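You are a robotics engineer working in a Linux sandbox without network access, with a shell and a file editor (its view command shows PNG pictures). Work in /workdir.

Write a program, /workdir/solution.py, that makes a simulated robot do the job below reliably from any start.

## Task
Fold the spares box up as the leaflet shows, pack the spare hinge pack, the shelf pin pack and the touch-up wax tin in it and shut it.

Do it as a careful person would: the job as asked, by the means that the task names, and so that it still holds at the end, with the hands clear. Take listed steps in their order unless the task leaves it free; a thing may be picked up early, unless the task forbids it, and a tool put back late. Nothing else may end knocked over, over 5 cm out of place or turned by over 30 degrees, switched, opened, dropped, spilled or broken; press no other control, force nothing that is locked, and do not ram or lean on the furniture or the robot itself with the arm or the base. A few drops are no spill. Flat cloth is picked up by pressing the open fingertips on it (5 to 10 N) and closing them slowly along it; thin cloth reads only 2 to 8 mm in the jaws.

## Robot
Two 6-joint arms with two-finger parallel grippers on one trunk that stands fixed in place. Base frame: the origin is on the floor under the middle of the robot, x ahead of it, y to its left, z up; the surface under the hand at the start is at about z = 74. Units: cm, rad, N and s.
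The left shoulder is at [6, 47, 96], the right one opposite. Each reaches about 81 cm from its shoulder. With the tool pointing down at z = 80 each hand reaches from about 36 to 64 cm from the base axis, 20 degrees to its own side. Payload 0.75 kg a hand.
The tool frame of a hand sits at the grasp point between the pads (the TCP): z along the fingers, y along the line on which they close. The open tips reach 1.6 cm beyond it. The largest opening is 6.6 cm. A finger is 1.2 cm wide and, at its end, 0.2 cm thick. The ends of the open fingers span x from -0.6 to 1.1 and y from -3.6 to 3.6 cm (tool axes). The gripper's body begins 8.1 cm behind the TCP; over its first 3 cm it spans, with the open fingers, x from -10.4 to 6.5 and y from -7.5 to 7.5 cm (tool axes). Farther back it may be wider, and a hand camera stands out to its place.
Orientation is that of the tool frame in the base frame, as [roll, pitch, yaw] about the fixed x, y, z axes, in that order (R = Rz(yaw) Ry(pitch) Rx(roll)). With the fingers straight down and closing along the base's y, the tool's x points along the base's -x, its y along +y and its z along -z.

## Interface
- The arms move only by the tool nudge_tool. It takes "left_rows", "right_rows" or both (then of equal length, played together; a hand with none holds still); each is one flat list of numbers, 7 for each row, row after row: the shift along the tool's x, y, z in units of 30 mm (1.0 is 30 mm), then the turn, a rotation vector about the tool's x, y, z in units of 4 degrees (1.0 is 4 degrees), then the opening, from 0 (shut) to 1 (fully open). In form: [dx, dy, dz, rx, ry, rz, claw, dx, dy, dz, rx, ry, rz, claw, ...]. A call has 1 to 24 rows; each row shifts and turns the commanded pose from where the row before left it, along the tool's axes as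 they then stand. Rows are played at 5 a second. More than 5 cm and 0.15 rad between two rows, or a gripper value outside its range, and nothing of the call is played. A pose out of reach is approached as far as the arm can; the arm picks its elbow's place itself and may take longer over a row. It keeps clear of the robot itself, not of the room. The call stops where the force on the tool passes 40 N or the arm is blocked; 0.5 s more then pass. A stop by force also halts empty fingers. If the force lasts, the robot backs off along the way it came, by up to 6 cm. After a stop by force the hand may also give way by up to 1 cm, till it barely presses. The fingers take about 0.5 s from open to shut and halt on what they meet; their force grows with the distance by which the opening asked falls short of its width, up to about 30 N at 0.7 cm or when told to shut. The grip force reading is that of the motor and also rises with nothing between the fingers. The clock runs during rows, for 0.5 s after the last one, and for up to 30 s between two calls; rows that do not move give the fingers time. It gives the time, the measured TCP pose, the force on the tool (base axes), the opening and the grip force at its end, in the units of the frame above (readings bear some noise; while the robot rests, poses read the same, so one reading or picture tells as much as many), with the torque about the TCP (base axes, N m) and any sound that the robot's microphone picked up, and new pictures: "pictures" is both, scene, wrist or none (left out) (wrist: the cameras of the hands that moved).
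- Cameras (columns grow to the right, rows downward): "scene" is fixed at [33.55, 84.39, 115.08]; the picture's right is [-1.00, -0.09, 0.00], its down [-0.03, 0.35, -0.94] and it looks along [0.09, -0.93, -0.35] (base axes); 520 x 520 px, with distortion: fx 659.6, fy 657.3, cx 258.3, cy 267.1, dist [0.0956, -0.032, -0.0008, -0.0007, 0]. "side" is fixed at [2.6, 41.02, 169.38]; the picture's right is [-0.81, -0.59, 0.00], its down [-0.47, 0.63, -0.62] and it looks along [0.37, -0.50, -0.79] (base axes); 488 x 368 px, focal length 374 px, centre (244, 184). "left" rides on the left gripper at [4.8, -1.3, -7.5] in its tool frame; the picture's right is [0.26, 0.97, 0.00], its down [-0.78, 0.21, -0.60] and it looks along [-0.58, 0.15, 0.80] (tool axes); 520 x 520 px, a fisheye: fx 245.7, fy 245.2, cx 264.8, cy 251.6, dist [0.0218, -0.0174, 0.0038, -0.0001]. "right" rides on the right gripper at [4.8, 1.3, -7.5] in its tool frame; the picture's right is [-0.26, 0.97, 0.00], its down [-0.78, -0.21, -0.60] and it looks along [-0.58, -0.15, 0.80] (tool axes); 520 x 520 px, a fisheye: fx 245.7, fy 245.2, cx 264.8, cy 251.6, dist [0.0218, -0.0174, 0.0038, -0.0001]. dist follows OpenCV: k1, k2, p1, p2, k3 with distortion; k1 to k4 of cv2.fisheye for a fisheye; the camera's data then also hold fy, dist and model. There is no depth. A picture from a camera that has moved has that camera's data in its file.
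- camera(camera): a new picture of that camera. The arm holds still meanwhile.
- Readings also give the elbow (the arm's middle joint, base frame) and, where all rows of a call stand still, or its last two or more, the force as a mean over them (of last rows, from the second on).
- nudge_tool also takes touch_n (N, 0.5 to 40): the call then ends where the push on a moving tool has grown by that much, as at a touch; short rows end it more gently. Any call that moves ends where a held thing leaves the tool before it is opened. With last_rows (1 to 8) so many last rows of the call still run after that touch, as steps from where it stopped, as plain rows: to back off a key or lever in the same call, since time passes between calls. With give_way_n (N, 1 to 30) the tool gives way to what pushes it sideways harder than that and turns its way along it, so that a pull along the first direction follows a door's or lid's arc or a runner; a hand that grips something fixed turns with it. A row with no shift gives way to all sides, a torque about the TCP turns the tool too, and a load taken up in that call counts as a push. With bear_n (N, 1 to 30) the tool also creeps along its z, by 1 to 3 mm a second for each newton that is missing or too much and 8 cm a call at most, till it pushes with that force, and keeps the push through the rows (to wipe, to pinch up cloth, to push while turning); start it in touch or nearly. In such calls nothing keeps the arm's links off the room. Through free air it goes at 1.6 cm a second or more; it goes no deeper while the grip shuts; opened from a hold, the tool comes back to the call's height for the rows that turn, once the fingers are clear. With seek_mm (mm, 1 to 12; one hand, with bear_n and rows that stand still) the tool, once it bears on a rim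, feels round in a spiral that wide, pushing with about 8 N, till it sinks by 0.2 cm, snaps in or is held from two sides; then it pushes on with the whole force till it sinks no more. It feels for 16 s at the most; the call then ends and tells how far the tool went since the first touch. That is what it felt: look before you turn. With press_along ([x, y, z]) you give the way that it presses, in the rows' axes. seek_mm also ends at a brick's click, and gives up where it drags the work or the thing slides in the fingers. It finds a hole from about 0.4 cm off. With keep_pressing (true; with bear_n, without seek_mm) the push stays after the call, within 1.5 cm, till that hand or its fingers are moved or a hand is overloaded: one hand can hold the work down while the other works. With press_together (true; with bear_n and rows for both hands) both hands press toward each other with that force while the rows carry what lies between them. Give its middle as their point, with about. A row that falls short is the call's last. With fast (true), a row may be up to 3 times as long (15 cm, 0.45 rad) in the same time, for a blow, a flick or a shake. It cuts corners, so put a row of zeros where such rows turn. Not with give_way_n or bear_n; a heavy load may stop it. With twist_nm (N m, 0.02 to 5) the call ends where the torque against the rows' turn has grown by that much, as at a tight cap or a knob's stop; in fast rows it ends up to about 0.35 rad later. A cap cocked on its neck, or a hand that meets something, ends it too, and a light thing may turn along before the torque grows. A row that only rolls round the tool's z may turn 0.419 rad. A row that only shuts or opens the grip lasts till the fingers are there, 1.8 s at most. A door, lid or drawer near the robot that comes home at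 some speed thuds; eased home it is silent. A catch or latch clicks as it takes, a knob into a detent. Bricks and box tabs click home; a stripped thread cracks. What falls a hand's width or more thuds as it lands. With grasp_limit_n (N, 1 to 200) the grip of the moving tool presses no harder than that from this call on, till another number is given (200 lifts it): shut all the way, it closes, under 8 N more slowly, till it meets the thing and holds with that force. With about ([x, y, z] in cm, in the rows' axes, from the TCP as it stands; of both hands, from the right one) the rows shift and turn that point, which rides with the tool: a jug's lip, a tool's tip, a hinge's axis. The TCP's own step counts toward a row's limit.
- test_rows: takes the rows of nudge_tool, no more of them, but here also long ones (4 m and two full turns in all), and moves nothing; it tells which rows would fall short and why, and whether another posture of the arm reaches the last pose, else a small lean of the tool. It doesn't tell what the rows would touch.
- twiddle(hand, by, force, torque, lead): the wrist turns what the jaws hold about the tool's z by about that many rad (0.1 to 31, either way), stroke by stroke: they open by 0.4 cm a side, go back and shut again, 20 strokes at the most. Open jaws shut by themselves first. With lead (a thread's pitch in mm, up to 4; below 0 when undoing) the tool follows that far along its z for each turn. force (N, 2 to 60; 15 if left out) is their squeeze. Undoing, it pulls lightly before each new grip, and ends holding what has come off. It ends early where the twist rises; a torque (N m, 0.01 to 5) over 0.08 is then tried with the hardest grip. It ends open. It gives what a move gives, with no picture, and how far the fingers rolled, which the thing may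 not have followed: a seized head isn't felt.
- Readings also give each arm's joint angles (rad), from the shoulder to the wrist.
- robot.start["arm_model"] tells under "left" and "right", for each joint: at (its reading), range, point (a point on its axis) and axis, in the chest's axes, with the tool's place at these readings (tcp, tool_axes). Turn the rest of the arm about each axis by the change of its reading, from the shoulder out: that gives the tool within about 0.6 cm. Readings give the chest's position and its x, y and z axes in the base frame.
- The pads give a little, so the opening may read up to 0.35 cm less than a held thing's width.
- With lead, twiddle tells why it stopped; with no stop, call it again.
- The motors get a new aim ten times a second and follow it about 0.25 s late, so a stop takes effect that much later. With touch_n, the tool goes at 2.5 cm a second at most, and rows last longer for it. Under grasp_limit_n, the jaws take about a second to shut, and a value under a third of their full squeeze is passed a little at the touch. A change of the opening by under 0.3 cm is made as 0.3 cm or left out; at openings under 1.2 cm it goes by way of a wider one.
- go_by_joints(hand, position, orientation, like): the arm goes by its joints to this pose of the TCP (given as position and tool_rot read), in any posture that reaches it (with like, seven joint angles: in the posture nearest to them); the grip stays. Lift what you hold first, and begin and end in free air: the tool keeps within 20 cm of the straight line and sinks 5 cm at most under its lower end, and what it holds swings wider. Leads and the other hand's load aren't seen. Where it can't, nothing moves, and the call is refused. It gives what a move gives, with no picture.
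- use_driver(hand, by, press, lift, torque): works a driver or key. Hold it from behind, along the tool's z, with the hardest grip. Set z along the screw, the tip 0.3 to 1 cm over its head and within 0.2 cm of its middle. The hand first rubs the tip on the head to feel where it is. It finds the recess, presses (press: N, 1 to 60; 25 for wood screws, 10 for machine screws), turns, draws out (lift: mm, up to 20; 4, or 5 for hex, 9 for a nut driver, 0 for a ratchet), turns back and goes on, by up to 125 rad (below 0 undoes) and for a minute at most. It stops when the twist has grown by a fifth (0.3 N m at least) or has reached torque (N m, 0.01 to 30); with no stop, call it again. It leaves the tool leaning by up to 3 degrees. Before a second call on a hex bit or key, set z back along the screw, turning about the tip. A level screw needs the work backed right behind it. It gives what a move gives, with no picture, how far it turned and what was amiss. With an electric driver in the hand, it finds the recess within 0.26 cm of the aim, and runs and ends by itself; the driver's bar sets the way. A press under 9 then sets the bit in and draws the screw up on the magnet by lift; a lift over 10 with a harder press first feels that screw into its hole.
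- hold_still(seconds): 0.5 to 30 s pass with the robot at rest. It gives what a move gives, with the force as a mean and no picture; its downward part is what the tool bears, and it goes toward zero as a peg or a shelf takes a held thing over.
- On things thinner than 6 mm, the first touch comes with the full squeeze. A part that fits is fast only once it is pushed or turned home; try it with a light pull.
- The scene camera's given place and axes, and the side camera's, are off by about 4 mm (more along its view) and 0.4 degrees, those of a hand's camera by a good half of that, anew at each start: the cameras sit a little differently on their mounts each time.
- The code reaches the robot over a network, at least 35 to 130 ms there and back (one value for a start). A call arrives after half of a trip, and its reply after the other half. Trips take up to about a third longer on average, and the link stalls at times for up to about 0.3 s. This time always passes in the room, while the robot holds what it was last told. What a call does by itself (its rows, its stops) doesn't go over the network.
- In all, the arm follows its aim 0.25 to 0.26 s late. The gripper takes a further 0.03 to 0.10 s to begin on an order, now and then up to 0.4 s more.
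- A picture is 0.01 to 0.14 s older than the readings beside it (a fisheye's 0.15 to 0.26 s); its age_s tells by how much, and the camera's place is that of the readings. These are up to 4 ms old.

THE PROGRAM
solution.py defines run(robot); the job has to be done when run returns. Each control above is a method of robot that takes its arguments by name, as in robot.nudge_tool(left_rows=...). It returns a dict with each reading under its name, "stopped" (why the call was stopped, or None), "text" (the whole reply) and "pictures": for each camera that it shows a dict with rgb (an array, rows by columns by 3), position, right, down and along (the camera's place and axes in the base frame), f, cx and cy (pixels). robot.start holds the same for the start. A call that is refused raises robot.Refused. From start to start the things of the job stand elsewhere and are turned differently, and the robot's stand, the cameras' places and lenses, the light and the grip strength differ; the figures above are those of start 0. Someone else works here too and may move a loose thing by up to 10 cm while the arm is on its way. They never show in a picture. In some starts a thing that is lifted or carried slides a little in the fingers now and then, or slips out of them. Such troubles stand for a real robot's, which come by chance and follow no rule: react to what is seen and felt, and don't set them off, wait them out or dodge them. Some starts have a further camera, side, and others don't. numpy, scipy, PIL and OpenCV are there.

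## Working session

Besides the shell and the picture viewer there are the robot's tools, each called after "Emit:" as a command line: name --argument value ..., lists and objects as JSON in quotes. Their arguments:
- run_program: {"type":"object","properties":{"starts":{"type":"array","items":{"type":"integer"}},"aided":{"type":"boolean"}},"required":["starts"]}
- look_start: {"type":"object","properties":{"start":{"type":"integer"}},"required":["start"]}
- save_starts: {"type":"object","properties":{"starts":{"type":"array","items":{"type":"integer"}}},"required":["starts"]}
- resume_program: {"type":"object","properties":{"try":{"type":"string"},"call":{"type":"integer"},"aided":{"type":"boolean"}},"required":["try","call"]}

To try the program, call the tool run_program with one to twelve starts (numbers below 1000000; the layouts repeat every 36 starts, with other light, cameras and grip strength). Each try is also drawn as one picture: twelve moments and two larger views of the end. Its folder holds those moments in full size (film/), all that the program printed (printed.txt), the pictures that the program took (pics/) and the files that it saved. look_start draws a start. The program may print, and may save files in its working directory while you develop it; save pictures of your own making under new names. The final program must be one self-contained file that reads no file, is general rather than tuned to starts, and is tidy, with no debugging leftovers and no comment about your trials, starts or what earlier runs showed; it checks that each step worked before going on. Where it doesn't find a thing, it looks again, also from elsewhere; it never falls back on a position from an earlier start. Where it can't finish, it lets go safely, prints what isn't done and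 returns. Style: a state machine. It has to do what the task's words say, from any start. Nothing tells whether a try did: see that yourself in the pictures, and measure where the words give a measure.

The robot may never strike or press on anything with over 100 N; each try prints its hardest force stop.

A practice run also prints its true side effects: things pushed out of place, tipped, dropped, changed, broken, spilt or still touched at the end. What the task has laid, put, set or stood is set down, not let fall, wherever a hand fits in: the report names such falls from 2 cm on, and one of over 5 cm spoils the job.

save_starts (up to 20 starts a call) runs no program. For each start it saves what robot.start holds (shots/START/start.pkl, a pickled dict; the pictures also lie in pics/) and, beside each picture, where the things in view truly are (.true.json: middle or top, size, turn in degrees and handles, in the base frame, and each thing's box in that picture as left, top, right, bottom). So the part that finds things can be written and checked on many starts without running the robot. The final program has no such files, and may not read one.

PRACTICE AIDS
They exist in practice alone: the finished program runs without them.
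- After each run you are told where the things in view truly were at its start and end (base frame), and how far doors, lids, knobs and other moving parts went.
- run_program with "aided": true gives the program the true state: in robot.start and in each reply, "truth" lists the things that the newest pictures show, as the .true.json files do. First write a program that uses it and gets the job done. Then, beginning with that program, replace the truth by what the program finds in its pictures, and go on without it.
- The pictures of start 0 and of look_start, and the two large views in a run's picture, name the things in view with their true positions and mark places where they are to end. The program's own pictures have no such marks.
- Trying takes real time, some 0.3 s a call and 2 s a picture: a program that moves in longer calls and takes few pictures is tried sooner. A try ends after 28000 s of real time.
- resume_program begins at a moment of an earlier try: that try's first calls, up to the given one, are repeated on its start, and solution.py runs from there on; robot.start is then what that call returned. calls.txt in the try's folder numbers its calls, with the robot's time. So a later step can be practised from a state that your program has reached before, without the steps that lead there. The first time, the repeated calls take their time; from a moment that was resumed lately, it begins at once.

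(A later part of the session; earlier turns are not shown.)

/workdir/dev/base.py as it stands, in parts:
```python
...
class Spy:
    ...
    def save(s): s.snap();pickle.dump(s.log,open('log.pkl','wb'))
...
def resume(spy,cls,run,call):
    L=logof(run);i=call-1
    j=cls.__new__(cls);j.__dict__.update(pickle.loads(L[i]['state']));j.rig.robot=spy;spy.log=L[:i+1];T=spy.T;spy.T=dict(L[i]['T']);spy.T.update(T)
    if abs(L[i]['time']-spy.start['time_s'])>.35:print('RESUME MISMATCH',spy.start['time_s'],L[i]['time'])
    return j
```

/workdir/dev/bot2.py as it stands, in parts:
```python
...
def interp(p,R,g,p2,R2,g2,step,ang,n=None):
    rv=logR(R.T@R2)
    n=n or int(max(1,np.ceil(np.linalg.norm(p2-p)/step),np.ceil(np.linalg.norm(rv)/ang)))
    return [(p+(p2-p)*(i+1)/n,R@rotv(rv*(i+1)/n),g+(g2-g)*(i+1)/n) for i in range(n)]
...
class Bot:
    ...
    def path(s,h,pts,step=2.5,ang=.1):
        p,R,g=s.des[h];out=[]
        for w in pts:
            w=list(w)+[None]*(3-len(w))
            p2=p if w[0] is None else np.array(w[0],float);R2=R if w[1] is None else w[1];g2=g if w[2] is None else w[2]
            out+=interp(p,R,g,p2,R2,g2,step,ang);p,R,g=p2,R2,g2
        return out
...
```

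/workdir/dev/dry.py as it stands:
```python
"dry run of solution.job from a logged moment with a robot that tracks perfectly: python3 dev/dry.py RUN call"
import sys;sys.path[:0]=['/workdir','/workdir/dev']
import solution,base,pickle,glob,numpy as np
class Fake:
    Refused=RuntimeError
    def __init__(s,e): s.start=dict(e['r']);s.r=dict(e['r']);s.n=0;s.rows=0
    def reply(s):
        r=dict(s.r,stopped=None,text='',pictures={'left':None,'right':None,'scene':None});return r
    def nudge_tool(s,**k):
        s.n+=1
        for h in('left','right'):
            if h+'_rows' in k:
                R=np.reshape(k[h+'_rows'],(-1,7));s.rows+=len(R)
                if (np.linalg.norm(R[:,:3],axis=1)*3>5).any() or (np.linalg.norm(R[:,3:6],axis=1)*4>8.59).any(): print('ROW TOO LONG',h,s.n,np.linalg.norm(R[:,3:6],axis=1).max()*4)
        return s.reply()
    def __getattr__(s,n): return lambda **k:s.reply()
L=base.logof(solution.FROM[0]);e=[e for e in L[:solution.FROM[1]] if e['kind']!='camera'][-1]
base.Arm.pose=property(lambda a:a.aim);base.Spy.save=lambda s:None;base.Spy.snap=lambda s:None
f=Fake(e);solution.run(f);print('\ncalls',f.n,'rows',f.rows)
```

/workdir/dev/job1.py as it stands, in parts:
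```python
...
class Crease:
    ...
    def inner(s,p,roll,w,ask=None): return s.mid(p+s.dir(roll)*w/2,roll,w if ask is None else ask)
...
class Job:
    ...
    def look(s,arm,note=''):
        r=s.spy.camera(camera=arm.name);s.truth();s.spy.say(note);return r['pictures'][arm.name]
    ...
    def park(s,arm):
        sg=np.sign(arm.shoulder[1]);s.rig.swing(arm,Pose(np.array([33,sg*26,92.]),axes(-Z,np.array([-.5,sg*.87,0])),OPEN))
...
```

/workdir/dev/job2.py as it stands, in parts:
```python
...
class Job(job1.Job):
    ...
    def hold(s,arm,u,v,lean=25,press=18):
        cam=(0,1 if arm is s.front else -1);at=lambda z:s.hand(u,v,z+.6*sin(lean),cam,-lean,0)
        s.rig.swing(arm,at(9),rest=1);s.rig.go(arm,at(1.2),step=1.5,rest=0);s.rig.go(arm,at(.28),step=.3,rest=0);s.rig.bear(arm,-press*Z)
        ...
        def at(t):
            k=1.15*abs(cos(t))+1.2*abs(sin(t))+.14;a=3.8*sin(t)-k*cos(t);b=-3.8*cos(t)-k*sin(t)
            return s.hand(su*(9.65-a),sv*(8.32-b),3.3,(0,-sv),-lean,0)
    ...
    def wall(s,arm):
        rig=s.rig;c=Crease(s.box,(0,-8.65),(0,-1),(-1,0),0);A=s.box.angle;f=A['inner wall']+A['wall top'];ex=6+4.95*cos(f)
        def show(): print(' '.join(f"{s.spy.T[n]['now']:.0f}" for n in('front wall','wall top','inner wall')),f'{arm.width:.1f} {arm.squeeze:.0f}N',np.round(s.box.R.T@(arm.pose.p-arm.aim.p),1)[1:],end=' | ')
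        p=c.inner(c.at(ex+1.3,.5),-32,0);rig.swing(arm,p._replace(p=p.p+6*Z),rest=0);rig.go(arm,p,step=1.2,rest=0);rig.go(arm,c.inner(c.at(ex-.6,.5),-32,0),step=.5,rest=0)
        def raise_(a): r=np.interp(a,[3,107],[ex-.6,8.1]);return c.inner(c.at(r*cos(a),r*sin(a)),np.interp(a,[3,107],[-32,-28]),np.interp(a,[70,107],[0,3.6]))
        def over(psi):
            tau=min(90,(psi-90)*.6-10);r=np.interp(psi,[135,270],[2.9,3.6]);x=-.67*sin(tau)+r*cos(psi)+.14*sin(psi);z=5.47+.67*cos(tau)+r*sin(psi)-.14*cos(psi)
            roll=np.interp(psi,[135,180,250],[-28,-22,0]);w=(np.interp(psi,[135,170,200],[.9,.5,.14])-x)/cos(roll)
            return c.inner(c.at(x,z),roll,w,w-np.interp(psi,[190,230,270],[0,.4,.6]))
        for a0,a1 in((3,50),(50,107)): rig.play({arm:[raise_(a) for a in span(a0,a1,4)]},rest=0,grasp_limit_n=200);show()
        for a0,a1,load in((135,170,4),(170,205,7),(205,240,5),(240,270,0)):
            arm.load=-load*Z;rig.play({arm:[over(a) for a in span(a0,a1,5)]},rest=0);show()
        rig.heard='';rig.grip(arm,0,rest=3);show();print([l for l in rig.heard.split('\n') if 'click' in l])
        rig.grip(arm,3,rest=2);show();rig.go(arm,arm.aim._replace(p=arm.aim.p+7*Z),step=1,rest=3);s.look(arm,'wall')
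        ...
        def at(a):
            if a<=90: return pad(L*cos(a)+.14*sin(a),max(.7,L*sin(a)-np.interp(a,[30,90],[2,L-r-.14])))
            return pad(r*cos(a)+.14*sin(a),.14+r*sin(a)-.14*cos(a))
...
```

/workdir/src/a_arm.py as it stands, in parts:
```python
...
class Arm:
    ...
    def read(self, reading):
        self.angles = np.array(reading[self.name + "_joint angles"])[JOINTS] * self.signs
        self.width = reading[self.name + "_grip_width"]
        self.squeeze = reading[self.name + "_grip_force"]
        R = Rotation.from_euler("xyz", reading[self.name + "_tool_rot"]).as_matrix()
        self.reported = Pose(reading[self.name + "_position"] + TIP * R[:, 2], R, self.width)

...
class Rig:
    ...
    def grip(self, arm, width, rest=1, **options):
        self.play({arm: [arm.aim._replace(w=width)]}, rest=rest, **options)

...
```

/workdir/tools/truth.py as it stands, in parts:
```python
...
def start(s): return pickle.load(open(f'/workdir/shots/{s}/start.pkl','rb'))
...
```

View /workdir/start0/pics/000_scene.png

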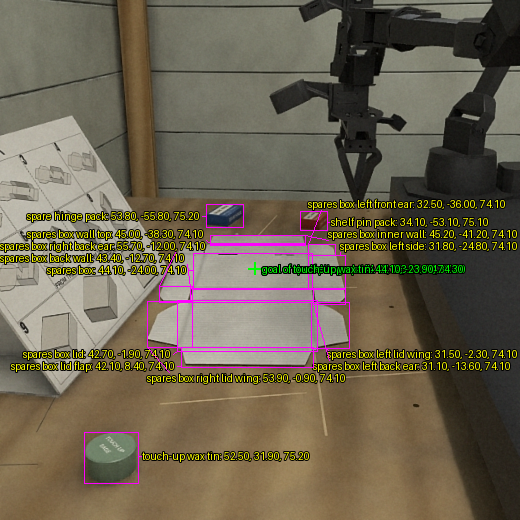

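Emit:
resume_program --try "026_start35" --call 194 --aided true

```text
start 35: the program crashed; ended at 662 s after 114 calls; force stops 0; side effects: spares box right side is still touched; spares box right front ear is still touched; picture: runs/029_start35/film.png
truly, at the start (base frame, cm): spares box middle [37.0, -6.8, 74.1], turned -10.0 degrees; spare hinge pack middle [43.9, -41.1, 75.2], turned -14.0 degrees; spares box inside top [37.1, -6.7, 74.3], turned -10.0 degrees; shelf pin pack middle [34.0, -39.6, 75.1], turned -86.0 degrees; touch-up wax tin middle [58.3, 32.4, 75.2], turned 144.0 degrees; spares box back wall middle [39.1, 4.3, 74.1], turned to -0.0 degrees (shut 90.0, open 0.0); spares box left back ear middle [27.0, 6.5, 74.1], turned to 0.0 degrees (shut 90.0, open 0.0); spares box left side middle [24.9, -4.6, 74.1], turned to 0.0 degrees (shut 90.0, open 0.0); spares box lid middle [41.0, 14.9, 74.1], turned to 0.0 degrees (shut 90.0, open 0.0); spares box left lid wing middle [30.0, 17.3, 74.1], turned to 0.0 degrees (shut 90.0, open 0.0); spares box right back ear middle [51.2, 2.0, 74.1], turned to 0.0 degrees (shut 90.0, open 0.0); spares box right side middle [49.1, -9.0, 74.1], turned to 0.0 degrees (shut 90.0, open 0.0); spares box right lid wing middle [52.2, 13.2, 74.1], turned to 0.0 degrees (shut 90.0, open 0.0); spares box front wall middle [35.0, -18.0, 74.1], turned to -0.0 degrees (shut 90.0, open 0.0); spares box left front ear middle [22.9, -15.7, 74.1], turned to -0.0 degrees (shut 90.0, open 0.0); spares box inner wall middle [33.9, -23.8, 74.1], turned to -0.0 degrees (shut 90.0, open 0.0)
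truly, at the end (base frame, cm): spares box middle [40.7, -5.3, 74.2], turned -2.0 degrees; spare hinge pack middle [43.9, -41.1, 75.2], turned -14.0 degrees; spares box inside top [40.7, -5.2, 74.3], turned -2.0 degrees; shelf pin pack middle [34.0, -39.6, 75.1], turned -86.0 degrees; touch-up wax tin middle [58.3, 32.4, 75.2], turned 144.0 degrees; spares box right front ear middle [49.1, -16.8, 76.8], turned to 16.2 degrees (shut 90.0, open 0.0); spares box right side middle [50.4, -5.7, 76.8], turned to 89.2 degrees (shut 90.0, open 0.0); spares box front wall middle [40.3, -16.7, 74.2], turned to 0.1 degrees (shut 90.0, open 0.0); spares box wall top middle [40.2, -19.6, 74.2], turned to 1.5 degrees (shut 90.0, open 0.0); spares box inner wall middle [40.1, -22.2, 75.4], turned to 27.3 degrees (shut 90.0, open 0.0); spares box left front ear middle [33.6, -13.7, 76.8], turned to 82.9 degrees (shut 90.0, open 0.0); spares box right back ear middle [51.9, 5.3, 76.8], turned to -22.1 degrees (shut 90.0, open 0.0); spares box left side middle [31.1, -4.9, 76.8], turned to 90.0 degrees (shut 90.0, open 0.0); spares box back wall middle [41.2, 6.0, 74.2], turned to 0.0 degrees (shut 90.0, open 0.0); spares box lid flap middle [42.0, 26.9, 75.1], turned to 25.1 degrees (shut 90.0, open 0.0); box leaflet middle [71.2, -10.4, 87.3], turned -90.0 degrees
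truly, parts that move: spares box back wall turns from 90 (shut) to 0 (open) degrees: -0 at the start, -0.3 to 0.2 on the way, 0 at the end; spares box left back ear turns from 90 (shut) to 0 (open) degrees: 0 at the start, -68.4 to 0.3 on the way, -25.2 at the end; spares box left side turns from 90 (shut) to 0 (open) degrees: 0 at the start, 0 to 157.8 on the way, 90 at the end; spares box lid turns from 90 (shut) to 0 (open) degrees: 0 at the start, -0.1 to 0 on the way, -0.1 at the end; spares box left lid wing turns from 90 (shut) to 0 (open) degrees: 0 at the start, 0 to 13.5 on the way, 13.5 at the end; spares box right back ear turns from 90 (shut) to 0 (open) degrees: 0 at the start, -69.6 to 0 on the way, -22.1 at the end; spares box right side turns from 90 (shut) to 0 (open) degrees: 0 at the start, 0 to 158.3 on the way, 89.2 at the end; spares box right lid wing turns from 90 (shut) to 0 (open) degrees: 0 at the start, 0 to 16.4 on the way, 16.4 at the end
[6.56 1N 145][6.56 1N 158]#211 pushed rs=94 rfe=-37 rbe=-37 in=28 flap=25? lw=13? rw=16? | 36.2 -5.5 -12 
#216  rs=94 rfe=-37 rbe=-37? in=28 flap=25 lw=13 rw=16 | 36.3 -5.5 -12 
#221 dragged rs=93 rfe=-37 rbe=-37? in=28 flap=25 lw=13 rw=16 | 39.1 -5.1 -3 
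left side  0[5.13 7N 36] 11[4.78 10N 66] 32#242 ls=32 rs=93 rfe=-36? rbe=-37? in=27 flap=25 lw=13 rw=16? | 40.5 -4.7 -3 
[6.59 0N 150][6.59 0N 158]#260 pushed ls=94 rs=93 lfe=-38 rfe=-36 lbe=-38 rbe=-37 in=27 flap=25? lw=13? rw=16? | 40.6 -4.7 -3 
[0.00 2N 91][0.00 2N 134]#279 ear ls=94 rs=91 lfe=-38 rfe=81 lbe=-38? rbe=-11 in=27 flap=25? lw=13? rw=16 | 40.8 -4.9 -2 
[0.00 15N 97][0.00 14N 139]#298 ear ls=90 rs=91 lfe=83 rfe=81 lbe=-14 rbe=-22? in=27 flap=25? lw=14 rw=16? | 40.7 -5.3 -3 
Traceback (most recent call last):
  File "solution.py", line 6, in run
    try: job(j)
         ~~~^^^
  File "solution.py", line 20, in job
    s.park(pusher);s.clamp(holder,su,-6*sv);s.ear2(pusher,su,sv,146,lean=22 if su>0 else 12,dwell=15);s.unclamp(holder)
                                            ~~~~~~^^^^^^^^^^^^^^^^^^^^^^^^^^^^^^^^^^^^^^^^^^^^^^^^^^^
  File "/workdir/dev/job2.py", line 64, in ear2
    t0=rest-20;p=at(t0);rig.swing(arm,p._replace(p=np.r_[p.p[:2],82]),rest=0);rig.go(arm,p,step=1.2,rest=0)
                        ~~~~~~~~~^^^^^^^^^^^^^^^^^^^^^^^^^^^^^^^^^^^^^^^^^^^^
  File "/workdir/src/a_arm.py", line 275, in swing
    self.play({arm: arm.sweep(pose)}, **options)
                    ~~~~~~~~~^^^^^^
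  File "/workdir/src/a_arm.py", line 201, in sweep
    first, last = self.inverse(self.aim), self.solve(pose)
                                          ~~~~~~~~~~^^^^^^
  File "/workdir/src/a_arm.py", line 159, in solve
    raise Fault(f"the {self.name} hand can't reach {np.round(pose.p, 1)}")
base.Fault: the left hand can't reach [54.7  4.  82. ]
```

```bash
cd /workdir; head -3 runs/029_start35/calls.txt | cut -c1-200; tail -20 runs/029_start35/calls.txt | cut -c1-150; cat tools/lg.py
```

```text
1 1.5 s go_by_joints
2 3.7 s go_by_joints
3 7.3 s nudge_tool
289 606.5 s nudge_tool
290 612.1 s nudge_tool
291 613.6 s nudge_tool
292 619.1 s nudge_tool
293 620.5 s nudge_tool
294 623.0 s nudge_tool
295 638.6 s hold_still
296 641.5 s nudge_tool
297 643.1 s nudge_tool
298 643.2 s camera
299 644.5 s nudge_tool
300 645.8 s nudge_tool
301 647.6 s nudge_tool
302 653.1 s nudge_tool
303 654.3 s nudge_tool
304 656.6 s nudge_tool
305 658.2 s nudge_tool
306 659.7 s nudge_tool
307 660.7 s nudge_tool
308 662.0 s nudge_tool
import sys;sys.path[:0]=['/workdir/dev']
from job2 import *
def lg(run,h,i0=0,i1=999):
    L=pickle.load(open(glob.glob(f'/workdir/runs/{run}*/log.pkl')[0],'rb'))
    for i,e in enumerate(L):
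        if not i0<=i+1<=i1 or e['kind']=='camera':continue
        s=pickle.loads(e['state']);a=s['rig'].arms[h];r=e['r'];t=e['T']['spares box'];o=np.r_[t['centre'][:2],74];Rb=spin(Z,t['yaw'])
        p=a.pose
        print(i+1,r['time_s'],'aim',Rb.T@(a.aim.p-o),'err',Rb.T@(p.p-a.aim.p),np.round(np.degrees(np.linalg.norm(turn_of(p.R@a.aim.R.T))),1),p.w,a.squeeze,r[h+'_force'],' '.join(f"{v}={e['T'][n]['now']:.0f}" for n,v in SHORT.items() if n in e['T'] and abs(e['T'][n]['now'])>1.5),r['stopped'] or '',*[v[:80] for k,v in r.items() if 'reach' in k or 'sound' in k or 'hear' in k])
if __name__=='__main__': lg(sys.argv[1],sys.argv[2],int(sys.argv[3]),int(sys.argv[4]))
```

View /workdir/runs/029_start35/film.png

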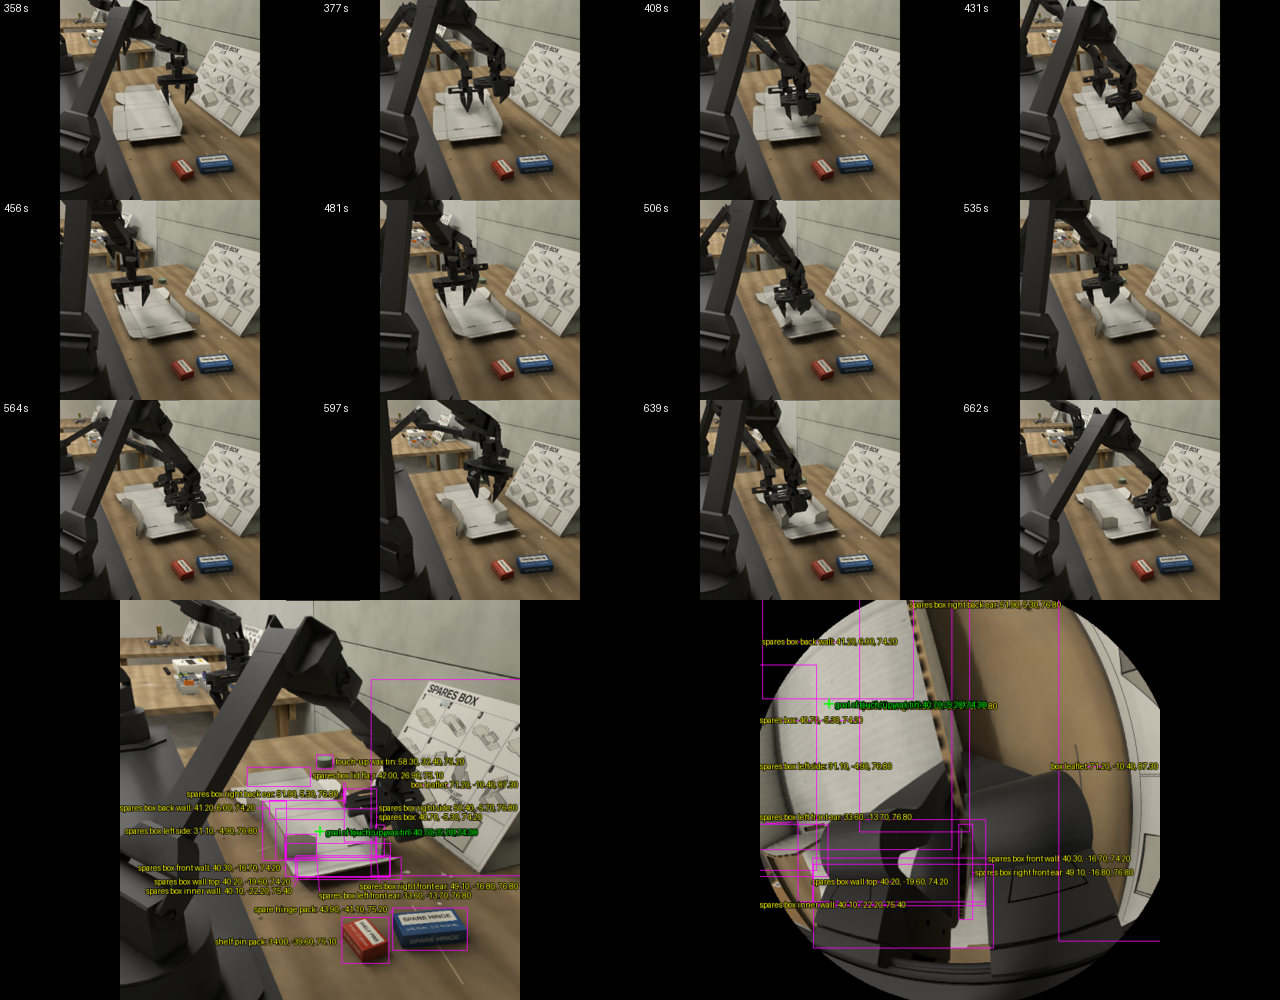

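```bash
cd /workdir; cat > solution.py <<'E'
import sys; sys.path.insert(0,'/workdir/dev')
from job2 import *
FROM='029',301
def run(robot):
    spy=Spy(robot);j=spy.job=resume(spy,Job,*FROM) if robot.start['time_s']>0 else Job(spy)
    try: job(j)
    finally: spy.save()
def job(s):
    F,B=s.front,s.back
    s.park(F);s.hold(B,0,3.5,lean=35);s.look(F)
    s.wall(F)
E
python3 dev/dry.py 2>&1 | tail -2 | cut -c1-300
```

```text
calls 18 rows 140
```

Emit:
resume_program --try "029_start35" --call 301 --aided true

```text
start 35: the program ran to its end; ended at 689 s after 20 calls; force stops 0; side effects: spares box is still touched; picture: runs/030_start35/film.png
truly, at the start (base frame, cm): spares box middle [37.0, -6.8, 74.1], turned -10.0 degrees; spare hinge pack middle [43.9, -41.1, 75.2], turned -14.0 degrees; spares box inside top [37.1, -6.7, 74.3], turned -10.0 degrees; shelf pin pack middle [34.0, -39.6, 75.1], turned -86.0 degrees; touch-up wax tin middle [58.3, 32.4, 75.2], turned 144.0 degrees; spares box back wall middle [39.1, 4.3, 74.1], turned to -0.0 degrees (shut 90.0, open 0.0); spares box left back ear middle [27.0, 6.5, 74.1], turned to 0.0 degrees (shut 90.0, open 0.0); spares box left side middle [24.9, -4.6, 74.1], turned to 0.0 degrees (shut 90.0, open 0.0); spares box lid middle [41.0, 14.9, 74.1], turned to 0.0 degrees (shut 90.0, open 0.0); spares box left lid wing middle [30.0, 17.3, 74.1], turned to 0.0 degrees (shut 90.0, open 0.0); spares box right back ear middle [51.2, 2.0, 74.1], turned to 0.0 degrees (shut 90.0, open 0.0); spares box right side middle [49.1, -9.0, 74.1], turned to 0.0 degrees (shut 90.0, open 0.0); spares box right lid wing middle [52.2, 13.2, 74.1], turned to 0.0 degrees (shut 90.0, open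 0.0); spares box front wall middle [35.0, -18.0, 74.1], turned to -0.0 degrees (shut 90.0, open 0.0); spares box left front ear middle [22.9, -15.7, 74.1], turned to -0.0 degrees (shut 90.0, open 0.0); spares box inner wall middle [33.9, -23.8, 74.1], turned to -0.0 degrees (shut 90.0, open 0.0)
truly, at the end (base frame, cm): spares box middle [40.2, -6.9, 74.1], turned -2.0 degrees; spare hinge pack middle [43.9, -41.1, 75.2], turned -14.0 degrees; spares box inside top [40.2, -6.8, 74.3], turned -2.0 degrees; shelf pin pack middle [34.0, -39.6, 75.1], turned -86.0 degrees; touch-up wax tin middle [58.3, 32.4, 75.2], turned 144.0 degrees; spares box inner wall middle [39.8, -16.8, 80.6], turned to 32.9 degrees (shut 90.0, open 0.0); spares box back wall middle [40.7, 4.4, 74.1], turned to 0.1 degrees (shut 90.0, open 0.0); spares box wall top middle [39.7, -18.9, 78.5], turned to 56.3 degrees (shut 90.0, open 0.0); spares box front wall middle [39.7, -17.3, 76.2], turned to 49.9 degrees (shut 90.0, open 0.0); spares box right front ear middle [46.5, -15.7, 76.8], turned to 87.3 degrees (shut 90.0, open 0.0); spares box left front ear middle [33.1, -15.1, 76.8], turned to 87.3 degrees (shut 90.0, open 0.0); spares box left side middle [30.5, -6.5, 76.8], turned to 90.1 degrees (shut 90.0, open 0.0); spares box right side middle [49.8, -7.3, 76.8], turned to 90.2 degrees (shut 90.0, open 0.0); spares box left back ear middle [29.8, 4.5, 76.8], turned to -25.4 degrees (shut 90.0, open 0.0); spares box right back ear middle [51.4, 3.6, 76.8], turned to -22.2 degrees (shut 90.0, open 0.0); spares box lid middle [41.1, 15.2, 74.2], turned to -0.0 degrees (shut 90.0, open 0.0)
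truly, parts that move: spares box back wall turns from 90 (shut) to 0 (open) degrees: -0 at the start, -0 to 0.2 on the way, 0.1 at the end; spares box left back ear turns from 90 (shut) to 0 (open) degrees: 0 at the start, -68.4 to 0.3 on the way, -25.4 at the end; spares box left side turns from 90 (shut) to 0 (open) degrees: 0 at the start, 0 to 157.8 on the way, 90.1 at the end; spares box lid turns from 90 (shut) to 0 (open) degrees: 0 at the start, -0.3 to 0 on the way, -0 at the end; spares box left lid wing turns from 90 (shut) to 0 (open) degrees: 0 at the start, 0 to 13.5 on the way, 13.5 at the end; spares box right back ear turns from 90 (shut) to 0 (open) degrees: 0 at the start, -69.6 to 0 on the way, -22.2 at the end; spares box right side turns from 90 (shut) to 0 (open) degrees: 0 at the start, 0 to 158.3 on the way, 90.2 at the end; spares box right lid wing turns from 90 (shut) to 0 (open) degrees: 0 at the start, 0 to 16.4 on the way, 16.4 at the end
#308  ls=90 rs=91 lfe=83 rfe=81 lbe=-25 rbe=-22 in=27 flap=25? lw=14? rw=16? | 40.8 -5.4 -3 
23 11 47 0.0 11N [-0.2 -0.2] | 73 14 64 3.6 0N [-0.   0.2] | 87 14 54 4.1 0N [0.8 1.3] | 89 97 42 3.6 0N [1.4 1.7] | 89 98 57 2.0 0N [1.7 1.6] | 89 97 60 0.3 0N [1.7 1.5] | 89 96 61 0.0 20N [1.5 1.4] | []
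89 97 60 2.8 0N [2.  1.6] | #321 wall ls=90 rs=90 lfe=87 rfe=87 lbe=-25 rbe=-22 fw=50 top=56 in=33 flap=25? lw=14? rw=16? | 40.2 -6.9 -2
```

View /workdir/runs/030_start35/film.png

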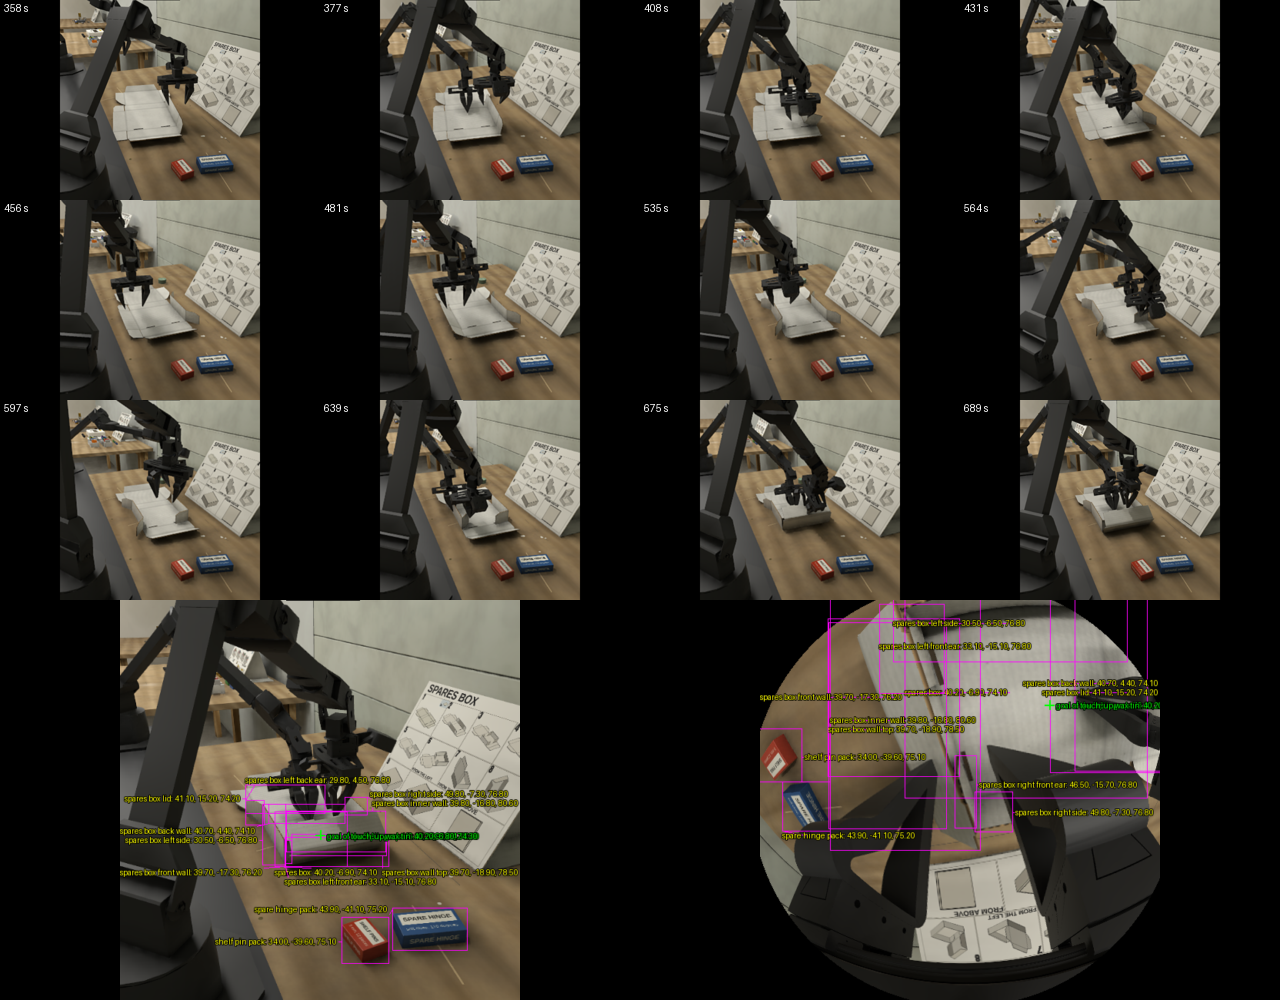

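```bash
cd /workdir; python3 tools/lg.py 030 right 309 321 | cut -c1-220; cat tools/mont.py; ls runs/030_start35/film runs/030_start35/pics | head -30
```

```text
309 665.1 aim [  0.11 -20.29   6.5 ] err [-0.16  0.18 -0.3 ] 0.6 0.0 11.1 [0.9, 0.8, 3.8] ls=90 rs=91 lfe=83 rfe=81 lbe=-25 rbe=-22 in=27 flap=25 lw=14 rw=16 
310 666.8 aim [  0.11 -20.29   0.5 ] err [ 0.02  0.07 -0.16] 0.3 0.0 11.1 [-5.6, -2.2, 5.0] ls=90 rs=91 lfe=83 rfe=81 lbe=-25 rbe=-22 in=27 flap=25 lw=14 rw=16 
311 668.2 aim [  0.1  -18.39   0.5 ] err [-0.01 -0.3  -0.21] 0.5 0.0 11.3 [-9.3, -8.2, 6.7] ls=90 rs=91 lfe=83 rfe=81 lbe=-25 rbe=-22 in=27 flap=25 lw=14 rw=16 
312 671.3 aim [  0.08 -14.43   6.89] err [ 0.18 -0.22 -0.25] 0.8 0.0 11.1 [-0.9, -3.2, -8.1] ls=90 rs=89 lfe=83 rfe=81 lbe=-25 rbe=-22 fw=23 top=11 in=47 flap=25 lw=14 rw=16 
313 674.9 aim [ 0.04 -7.87  6.9 ] err [ 0.41 -0.03  0.16] 0.7 3.56 0.0 [-6.8, -6.1, 5.5] ls=88 rs=86 lfe=88 rfe=87 lbe=-25 rbe=-22 fw=73 top=14 in=64 flap=25 lw=14 rw=16 
314 677.0 aim [ 0.04 -7.19  5.82] err [0.38 0.79 1.28] 1.7 4.08 0.1 [-7.5, -5.6, 18.0] ls=88 rs=86 lfe=89 rfe=89 lbe=-25 rbe=-22 fw=87 top=14 in=54 flap=25 lw=14 rw=16 
315 679.0 aim [ 0.04 -6.92  4.09] err [0.38 1.37 1.72] 2.4 3.65 0.0 [-8.0, -3.8, 21.6] ls=90 rs=90 lfe=90 rfe=91 lbe=-25 rbe=-22 fw=89 top=97 in=42 flap=25 lw=14 rw=16 
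316 681.1 aim [ 0.04 -7.47  2.6 ] err [0.16 1.71 1.59] 2.9 2.05 0.1 [-2.9, 0.1, 18.0] ls=90 rs=90 lfe=90 rfe=90 lbe=-25 rbe=-22 fw=89 top=98 in=57 flap=25 lw=14 rw=16 
317 683.4 aim [ 0.13 -8.11  1.87] err [-0.    1.7   1.54] 2.8 0.3 0.1 [6.3, 11.1, 6.2] ls=90 rs=90 lfe=90 rfe=90 lbe=-25 rbe=-22 fw=89 top=97 in=60 flap=25 lw=14 rw=16 
318 684.9 aim [ 0.13 -8.11  1.87] err [-0.09  1.52  1.41] 2.6 0.0 19.6 [5.7, 9.2, 4.1] ls=90 rs=90 lfe=90 rfe=90 lbe=-25 rbe=-22 fw=89 top=96 in=61 flap=25 lw=14 rw=16 
319 686.3 aim [ 0.36 -7.1   1.87] err [-0.36  1.96  1.56] 3.1 2.83 0.1 [3.4, 10.7, 6.1] ls=90 rs=90 lfe=90 rfe=90 lbe=-25 rbe=-22 fw=89 top=97 in=60 flap=25 lw=14 rw=16 
320 689.0 aim [ 0.45 -6.79  8.87] err [ 0.14 -0.05 -0.13] 0.3 3.0 0.0 [0.9, 1.4, -7.4] ls=90 rs=90 lfe=87 rfe=87 lbe=-25 rbe=-22 fw=50 top=56 in=33 flap=25 lw=14 rw=16 
import sys
from PIL import Image, ImageDraw
def mont(files,out,cols=3,size=None,labels=None):
    ims=[Image.open(f).convert('RGB') if isinstance(f,str) else f for f in files]
    if size: ims=[i.resize((size,int(size*i.height/i.width)),Image.LANCZOS) for i in ims]
    w=max(i.width for i in ims);h=max(i.height for i in ims)
    rows=(len(ims)+cols-1)//cols
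    M=Image.new('RGB',(w*cols,h*rows))
    for k,i in enumerate(ims):
        i=i.copy()
        l=labels[k] if labels else (files[k] if isinstance(files[k],str) else '')
        ImageDraw.Draw(i).text((2,2),l[-45:],fill=(255,255,0))
        M.paste(i,((k%cols)*w,(k//cols)*h))
    M.save(out)
if __name__=='__main__':
    mont(sys.argv[4:],sys.argv[1],int(sys.argv[2]),int(sys.argv[3]) or None)
runs/030_start35/film:
00_358s.png
01_377s.png
02_408s.png
03_431s.png
04_456s.png
05_481s.png
06_535s.png
07_564s.png
08_597s.png
09_639s.png
10_675s.png
11_689s.png

runs/030_start35/pics:
363_right.json
363_right.png
377_right.json
377_right.png
```

```bash
cd /workdir; python3 - <<'E'
s=open('dev/job2.py').read()
s=s.replace("np.interp(a,[3,107],[-32,-28]),np.interp(a,[70,107],[0,3.6]))","np.interp(a,[3,60,107],[-32,-28,-15]),np.interp(a,[70,107],[0,6.6]))")
s=s.replace("roll=np.interp(psi,[135,180,250],[-28,-22,0]);w=(np.interp(psi,[135,170,200],[.9,.5,.14])-x)/cos(roll)","roll=np.interp(psi,[135,175,195,250],[-15,-25,-22,0]);w=(np.interp(psi,[135,175,200],[3.8,1.5,.14])-x)/cos(roll)")
s=s.replace("for a0,a1,load in((135,170,4),(170,205,7),(205,240,5),(240,270,0)):","for a0,a1,load in((135,175,3),(175,200,4),(200,240,3),(240,270,0)):")
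open('dev/job2.py','w').write(s)
s=open('solution.py').read()
s=s.replace("'029',301","'030',308").replace("    s.park(F);s.hold(B,0,3.5,lean=35);s.look(F)\n","")
open('solution.py','w').write(s)
E
python3 dev/dry.py 2>&1 | tail -1 | cut -c1-300
```

```text
calls 12 rows 93
```

Emit:
resume_program --try "030_start35" --call 308 --aided true

```text
start 35: the program ran to its end; ended at 691 s after 14 calls; force stops 0; side effects: none; picture: runs/031_start35/film.png
truly, at the start (base frame, cm): spares box middle [37.0, -6.8, 74.1], turned -10.0 degrees; spare hinge pack middle [43.9, -41.1, 75.2], turned -14.0 degrees; spares box inside top [37.1, -6.7, 74.3], turned -10.0 degrees; shelf pin pack middle [34.0, -39.6, 75.1], turned -86.0 degrees; touch-up wax tin middle [58.3, 32.4, 75.2], turned 144.0 degrees; spares box back wall middle [39.1, 4.3, 74.1], turned to -0.0 degrees (shut 90.0, open 0.0); spares box left back ear middle [27.0, 6.5, 74.1], turned to 0.0 degrees (shut 90.0, open 0.0); spares box left side middle [24.9, -4.6, 74.1], turned to 0.0 degrees (shut 90.0, open 0.0); spares box lid middle [41.0, 14.9, 74.1], turned to 0.0 degrees (shut 90.0, open 0.0); spares box left lid wing middle [30.0, 17.3, 74.1], turned to 0.0 degrees (shut 90.0, open 0.0); spares box right back ear middle [51.2, 2.0, 74.1], turned to 0.0 degrees (shut 90.0, open 0.0); spares box right side middle [49.1, -9.0, 74.1], turned to 0.0 degrees (shut 90.0, open 0.0); spares box right lid wing middle [52.2, 13.2, 74.1], turned to 0.0 degrees (shut 90.0, open 0.0); spares box front wall middle [35.0, -18.0, 74.1], turned to -0.0 degrees (shut 90.0, open 0.0); spares box left front ear middle [22.9, -15.7, 74.1], turned to -0.0 degrees (shut 90.0, open 0.0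); spares box inner wall middle [33.9, -23.8, 74.1], turned to -0.0 degrees (shut 90.0, open 0.0)
truly, at the end (base frame, cm): spares box middle [40.9, -6.2, 74.2], turned -3.0 degrees; spare hinge pack middle [43.9, -41.1, 75.2], turned -14.0 degrees; spares box inside top [40.9, -6.0, 74.3], turned -3.0 degrees; shelf pin pack middle [34.0, -39.6, 75.1], turned -86.0 degrees; touch-up wax tin middle [58.3, 32.4, 75.2], turned 144.0 degrees; spares box inner wall middle [40.4, -16.4, 80.5], turned to 75.6 degrees (shut 90.0, open 0.0); spares box back wall middle [41.4, 5.1, 74.2], turned to -0.0 degrees (shut 90.0, open 0.0); spares box wall top middle [40.3, -18.3, 78.6], turned to 16.1 degrees (shut 90.0, open 0.0); spares box front wall middle [40.4, -16.5, 76.2], turned to 50.9 degrees (shut 90.0, open 0.0); spares box right front ear middle [47.3, -15.0, 76.9], turned to 86.4 degrees (shut 90.0, open 0.0); spares box left front ear middle [33.7, -14.4, 76.9], turned to 86.4 degrees (shut 90.0, open 0.0); spares box left side middle [31.2, -5.8, 76.8], turned to 88.9 degrees (shut 90.0, open 0.0); spares box right side middle [50.6, -6.6, 76.8], turned to 88.9 degrees (shut 90.0, open 0.0); spares box left back ear middle [30.4, 5.3, 76.8], turned to -25.3 degrees (shut 90.0, open 0.0); spares box right back ear middle [52.2, 4.4, 76.8], turned to -22.1 degrees (shut 90.0, open 0.0); spares box lid middle [41.9, 15.9, 74.1], turned to 0.0 degrees (shut 90.0, open 0.0)
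truly, parts that move: spares box back wall turns from 90 (shut) to 0 (open) degrees: -0 at the start, -0.1 to 0.1 on the way, -0 at the end; spares box left back ear turns from 90 (shut) to 0 (open) degrees: 0 at the start, -25.3 to 0 on the way, -25.3 at the end; spares box left side turns from 90 (shut) to 0 (open) degrees: 0 at the start, 0 to 90.1 on the way, 88.9 at the end; spares box lid turns from 90 (shut) to 0 (open) degrees: 0 at the start, -0.1 to 0.1 on the way, 0 at the end; spares box left lid wing turns from 90 (shut) to 0 (open) degrees: 0 at the start, 0 to 13.5 on the way, 13.5 at the end; spares box right back ear turns from 90 (shut) to 0 (open) degrees: 0 at the start, -22.1 to 0 on the way, -22.1 at the end; spares box right side turns from 90 (shut) to 0 (open) degrees: 0 at the start, 0 to 90.8 on the way, 88.9 at the end; spares box right lid wing turns from 90 (shut) to 0 (open) degrees: 0 at the start, 0 to 0 on the way, 0 at the end
23 11 48 0.0 11N [-0.2 -0.2] | 72 14 66 6.6 0N [-0.   0.1] | 76 14 85 5.6 0N [-0.2 -0.1] | 82 13 106 3.9 3N [-0.2 -0.1] | 90 18 131 2.3 2N [0.2 0.4] | 90 31 130 1.6 16N [0.9 1. ] | 90 38 129 1.3 25N [0.4 1. ] | []
88 27 121 3.0 1N [0.5 1. ] | #322 wall ls=89 rs=89 lfe=86 rfe=86 lbe=-25 rbe=-22 fw=51 top=16 in=76 flap=25? lw=14? rw=16? | 40.9 -6.2 -3
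```

```bash
cd /workdir; python3 - <<'E'
s=open('dev/job2.py').read()
i=s.index("        def raise_(a)");j=s.index("        rig.heard='';rig.grip(arm,0,rest=3)")
s=s[:i]+'''        def tip(fw,top,inn,r):
            d=lambda a:np.array([cos(a),sin(a)]);return np.array([0,.14])+5.33*d(fw)+.67*d(fw+top)+r*d(fw+top+inn)+.14*d(fw+top+inn-90)
        def key(xz,roll,out=None,w=0,less=0):
            if out is not None:w=min(OPEN,(out-xz[0])/cos(roll))
            return c.inner(c.at(*xz),roll,w,max(0,w-less))
        legs=[(0,[key((8.3,4.2),-32),key(tip(23,11,48,3.8),-30),key(tip(45,12,48,2.6),-25),key(tip(65,12,48,1.8),-15)]),
              (0,[key(tip(70,12,48,1.7),-10,w=4.5),key(tip(89,14,48,1.5),-15,out=2.5)]),
              (4,[key(tip(89,35,48,1.4),-20,out=1.3),key(tip(89,60,48,1.4),-20,out=.4)]),
              (4,[key(tip(89,75,48,1.4),-15,out=.14),key(tip(89,90,50,1.6),-8,out=.14,less=.3)]),
              (2,[key(tip(89,90,70,2.6),0,out=.14,less=.4),key(tip(89,90,88,3.6),0,out=.14,less=.5)])]
        for load,keys in legs:
            arm.load=-load*Z;rig.go(arm,*keys,step=.6,angle=4,rest=0,grasp_limit_n=200);show()
        arm.load=0*Z
'''+s[j:]
open('dev/job2.py','w').write(s)
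E
python3 dev/dry.py 2>&1 | tail -1 | cut -c1-300
```

```text
calls 11 rows 82
```

Emit:
resume_program --try "030_start35" --call 308 --aided true

```text
start 35: the program ran to its end; ended at 687 s after 12 calls; force stops 0; side effects: spares box is still touched; picture: runs/032_start35/film.png
truly, at the start (base frame, cm): spares box middle [37.0, -6.8, 74.1], turned -10.0 degrees; spare hinge pack middle [43.9, -41.1, 75.2], turned -14.0 degrees; spares box inside top [37.1, -6.7, 74.3], turned -10.0 degrees; shelf pin pack middle [34.0, -39.6, 75.1], turned -86.0 degrees; touch-up wax tin middle [58.3, 32.4, 75.2], turned 144.0 degrees; spares box back wall middle [39.1, 4.3, 74.1], turned to -0.0 degrees (shut 90.0, open 0.0); spares box left back ear middle [27.0, 6.5, 74.1], turned to 0.0 degrees (shut 90.0, open 0.0); spares box left side middle [24.9, -4.6, 74.1], turned to 0.0 degrees (shut 90.0, open 0.0); spares box lid middle [41.0, 14.9, 74.1], turned to 0.0 degrees (shut 90.0, open 0.0); spares box left lid wing middle [30.0, 17.3, 74.1], turned to 0.0 degrees (shut 90.0, open 0.0); spares box right back ear middle [51.2, 2.0, 74.1], turned to 0.0 degrees (shut 90.0, open 0.0); spares box right side middle [49.1, -9.0, 74.1], turned to 0.0 degrees (shut 90.0, open 0.0); spares box right lid wing middle [52.2, 13.2, 74.1], turned to 0.0 degrees (shut 90.0, open 0.0); spares box front wall middle [35.0, -18.0, 74.1], turned to -0.0 degrees (shut 90.0, open 0.0); spares box left front ear middle [22.9, -15.7, 74.1], turned to -0.0 degrees (shut 90.0, open 0.0); spares box inner wall middle [33.9, -23.8, 74.1], turned to -0.0 degrees (shut 90.0, open 0.0)
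truly, at the end (base frame, cm): spares box middle [40.1, -6.9, 74.1], turned -3.0 degrees; spare hinge pack middle [43.9, -41.1, 75.2], turned -14.0 degrees; spares box inside top [40.1, -6.7, 74.3], turned -3.0 degrees; shelf pin pack middle [34.0, -39.6, 75.1], turned -86.0 degrees; touch-up wax tin middle [58.3, 32.4, 75.2], turned 144.0 degrees; spares box inner wall middle [39.6, -17.5, 80.6], turned to 79.4 degrees (shut 90.0, open 0.0); spares box back wall middle [40.7, 4.4, 74.1], turned to 0.1 degrees (shut 90.0, open 0.0); spares box wall top middle [39.5, -19.2, 78.5], turned to 6.0 degrees (shut 90.0, open 0.0); spares box front wall middle [39.6, -17.3, 76.2], turned to 49.6 degrees (shut 90.0, open 0.0); spares box right front ear middle [46.4, -15.6, 76.7], turned to 88.1 degrees (shut 90.0, open 0.0); spares box left front ear middle [33.1, -14.9, 76.7], turned to 88.5 degrees (shut 90.0, open 0.0); spares box left side middle [30.5, -6.4, 76.8], turned to 91.7 degrees (shut 90.0, open 0.0); spares box right side middle [49.7, -7.3, 76.8], turned to 91.1 degrees (shut 90.0, open 0.0); spares box left back ear middle [29.8, 4.6, 76.8], turned to -25.3 degrees (shut 90.0, open 0.0); spares box right back ear middle [51.3, 3.6, 76.8], turned to -22.1 degrees (shut 90.0, open 0.0); spares box lid middle [41.2, 15.2, 74.2], turned to -0.1 degrees (shut 90.0, open 0.0)
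truly, parts that move: spares box back wall turns from 90 (shut) to 0 (open) degrees: -0 at the start, -0 to 0.1 on the way, 0.1 at the end; spares box left back ear turns from 90 (shut) to 0 (open) degrees: 0 at the start, -25.3 to 0 on the way, -25.3 at the end; spares box left side turns from 90 (shut) to 0 (open) degrees: 0 at the start, 0 to 91.7 on the way, 91.7 at the end; spares box lid turns from 90 (shut) to 0 (open) degrees: 0 at the start, -0.1 to 0 on the way, -0.1 at the end; spares box left lid wing turns from 90 (shut) to 0 (open) degrees: 0 at the start, 0 to 0 on the way, 0 at the end; spares box right back ear turns from 90 (shut) to 0 (open) degrees: 0 at the start, -22.1 to 0 on the way, -22.1 at the end; spares box right side turns from 90 (shut) to 0 (open) degrees: 0 at the start, 0 to 91.2 on the way, 91.1 at the end; spares box right lid wing turns from 90 (shut) to 0 (open) degrees: 0 at the start, 0 to 0 on the way, 0 at the end
40 16 74 0.0 11N [-0.4  0. ] | 62 15 80 4.1 0N [-0.2  0. ] | 72 17 101 2.4 0N [0.2 1.1] | 75 17 105 1.6 0N [0.5 1.5] | 90 17 137 0.9 0N [2.1 1.7] | 90 16 138 0.0 19N [1.8 1.1] | []
90 17 138 2.8 0N [2.3 1.4] | #320 wall ls=92 rs=91 lfe=88 rfe=88 lbe=-25 rbe=-22 fw=50 top=6 in=79 flap=25? lw=14? rw=16? | 40.1 -6.9 -3
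```

```bash
cd /workdir; python3 - <<'E'
s=open('dev/job2.py').read()
i=s.index("        legs=[(0,[key((8.3");j=s.index("        for load,keys in legs:")
s=s[:i]+'''        arc=lambda r,a:(r*cos(a),r*sin(a))
        legs=[(0,[key(arc(np.interp(a,[0,50],[9.7,9]),a),-32) for a in(15,30,45,60,75,90,105)]),
              (0,[key(arc(9,80),-32),key((5.5,6),-32),key((7,3),-32),key(arc(5,35),-32)]+[key(arc(5,a),-25,w=np.interp(a,[50,80],[0,6.6])) for a in(50,70,86)]),
              (2,[key((.3,6),-15,w=6.6),key((-.6,6.7),-15,w=6.6),key((-1.6,6.5),-15,w=6.6)]),
              (5,[key((-2.5,5.6),-20,w=6.6)]),
              (4,[key((-2.7,5.2),-20,out=.2),key((-3,4.3),-15,out=.14)]),
              (3,[key((-2.8,3),-5,out=.14,less=.3)]),
              (0,[key((-1.9,2.2),0,out=.14,less=.4),key((-.9,1.9),0,out=.14,less=.5)])]
'''+s[j:]
open('dev/job2.py','w').write(s)
E
python3 dev/dry.py 2>&1 | tail -1 | cut -c1-300
```

```text
calls 15 rows 123
```

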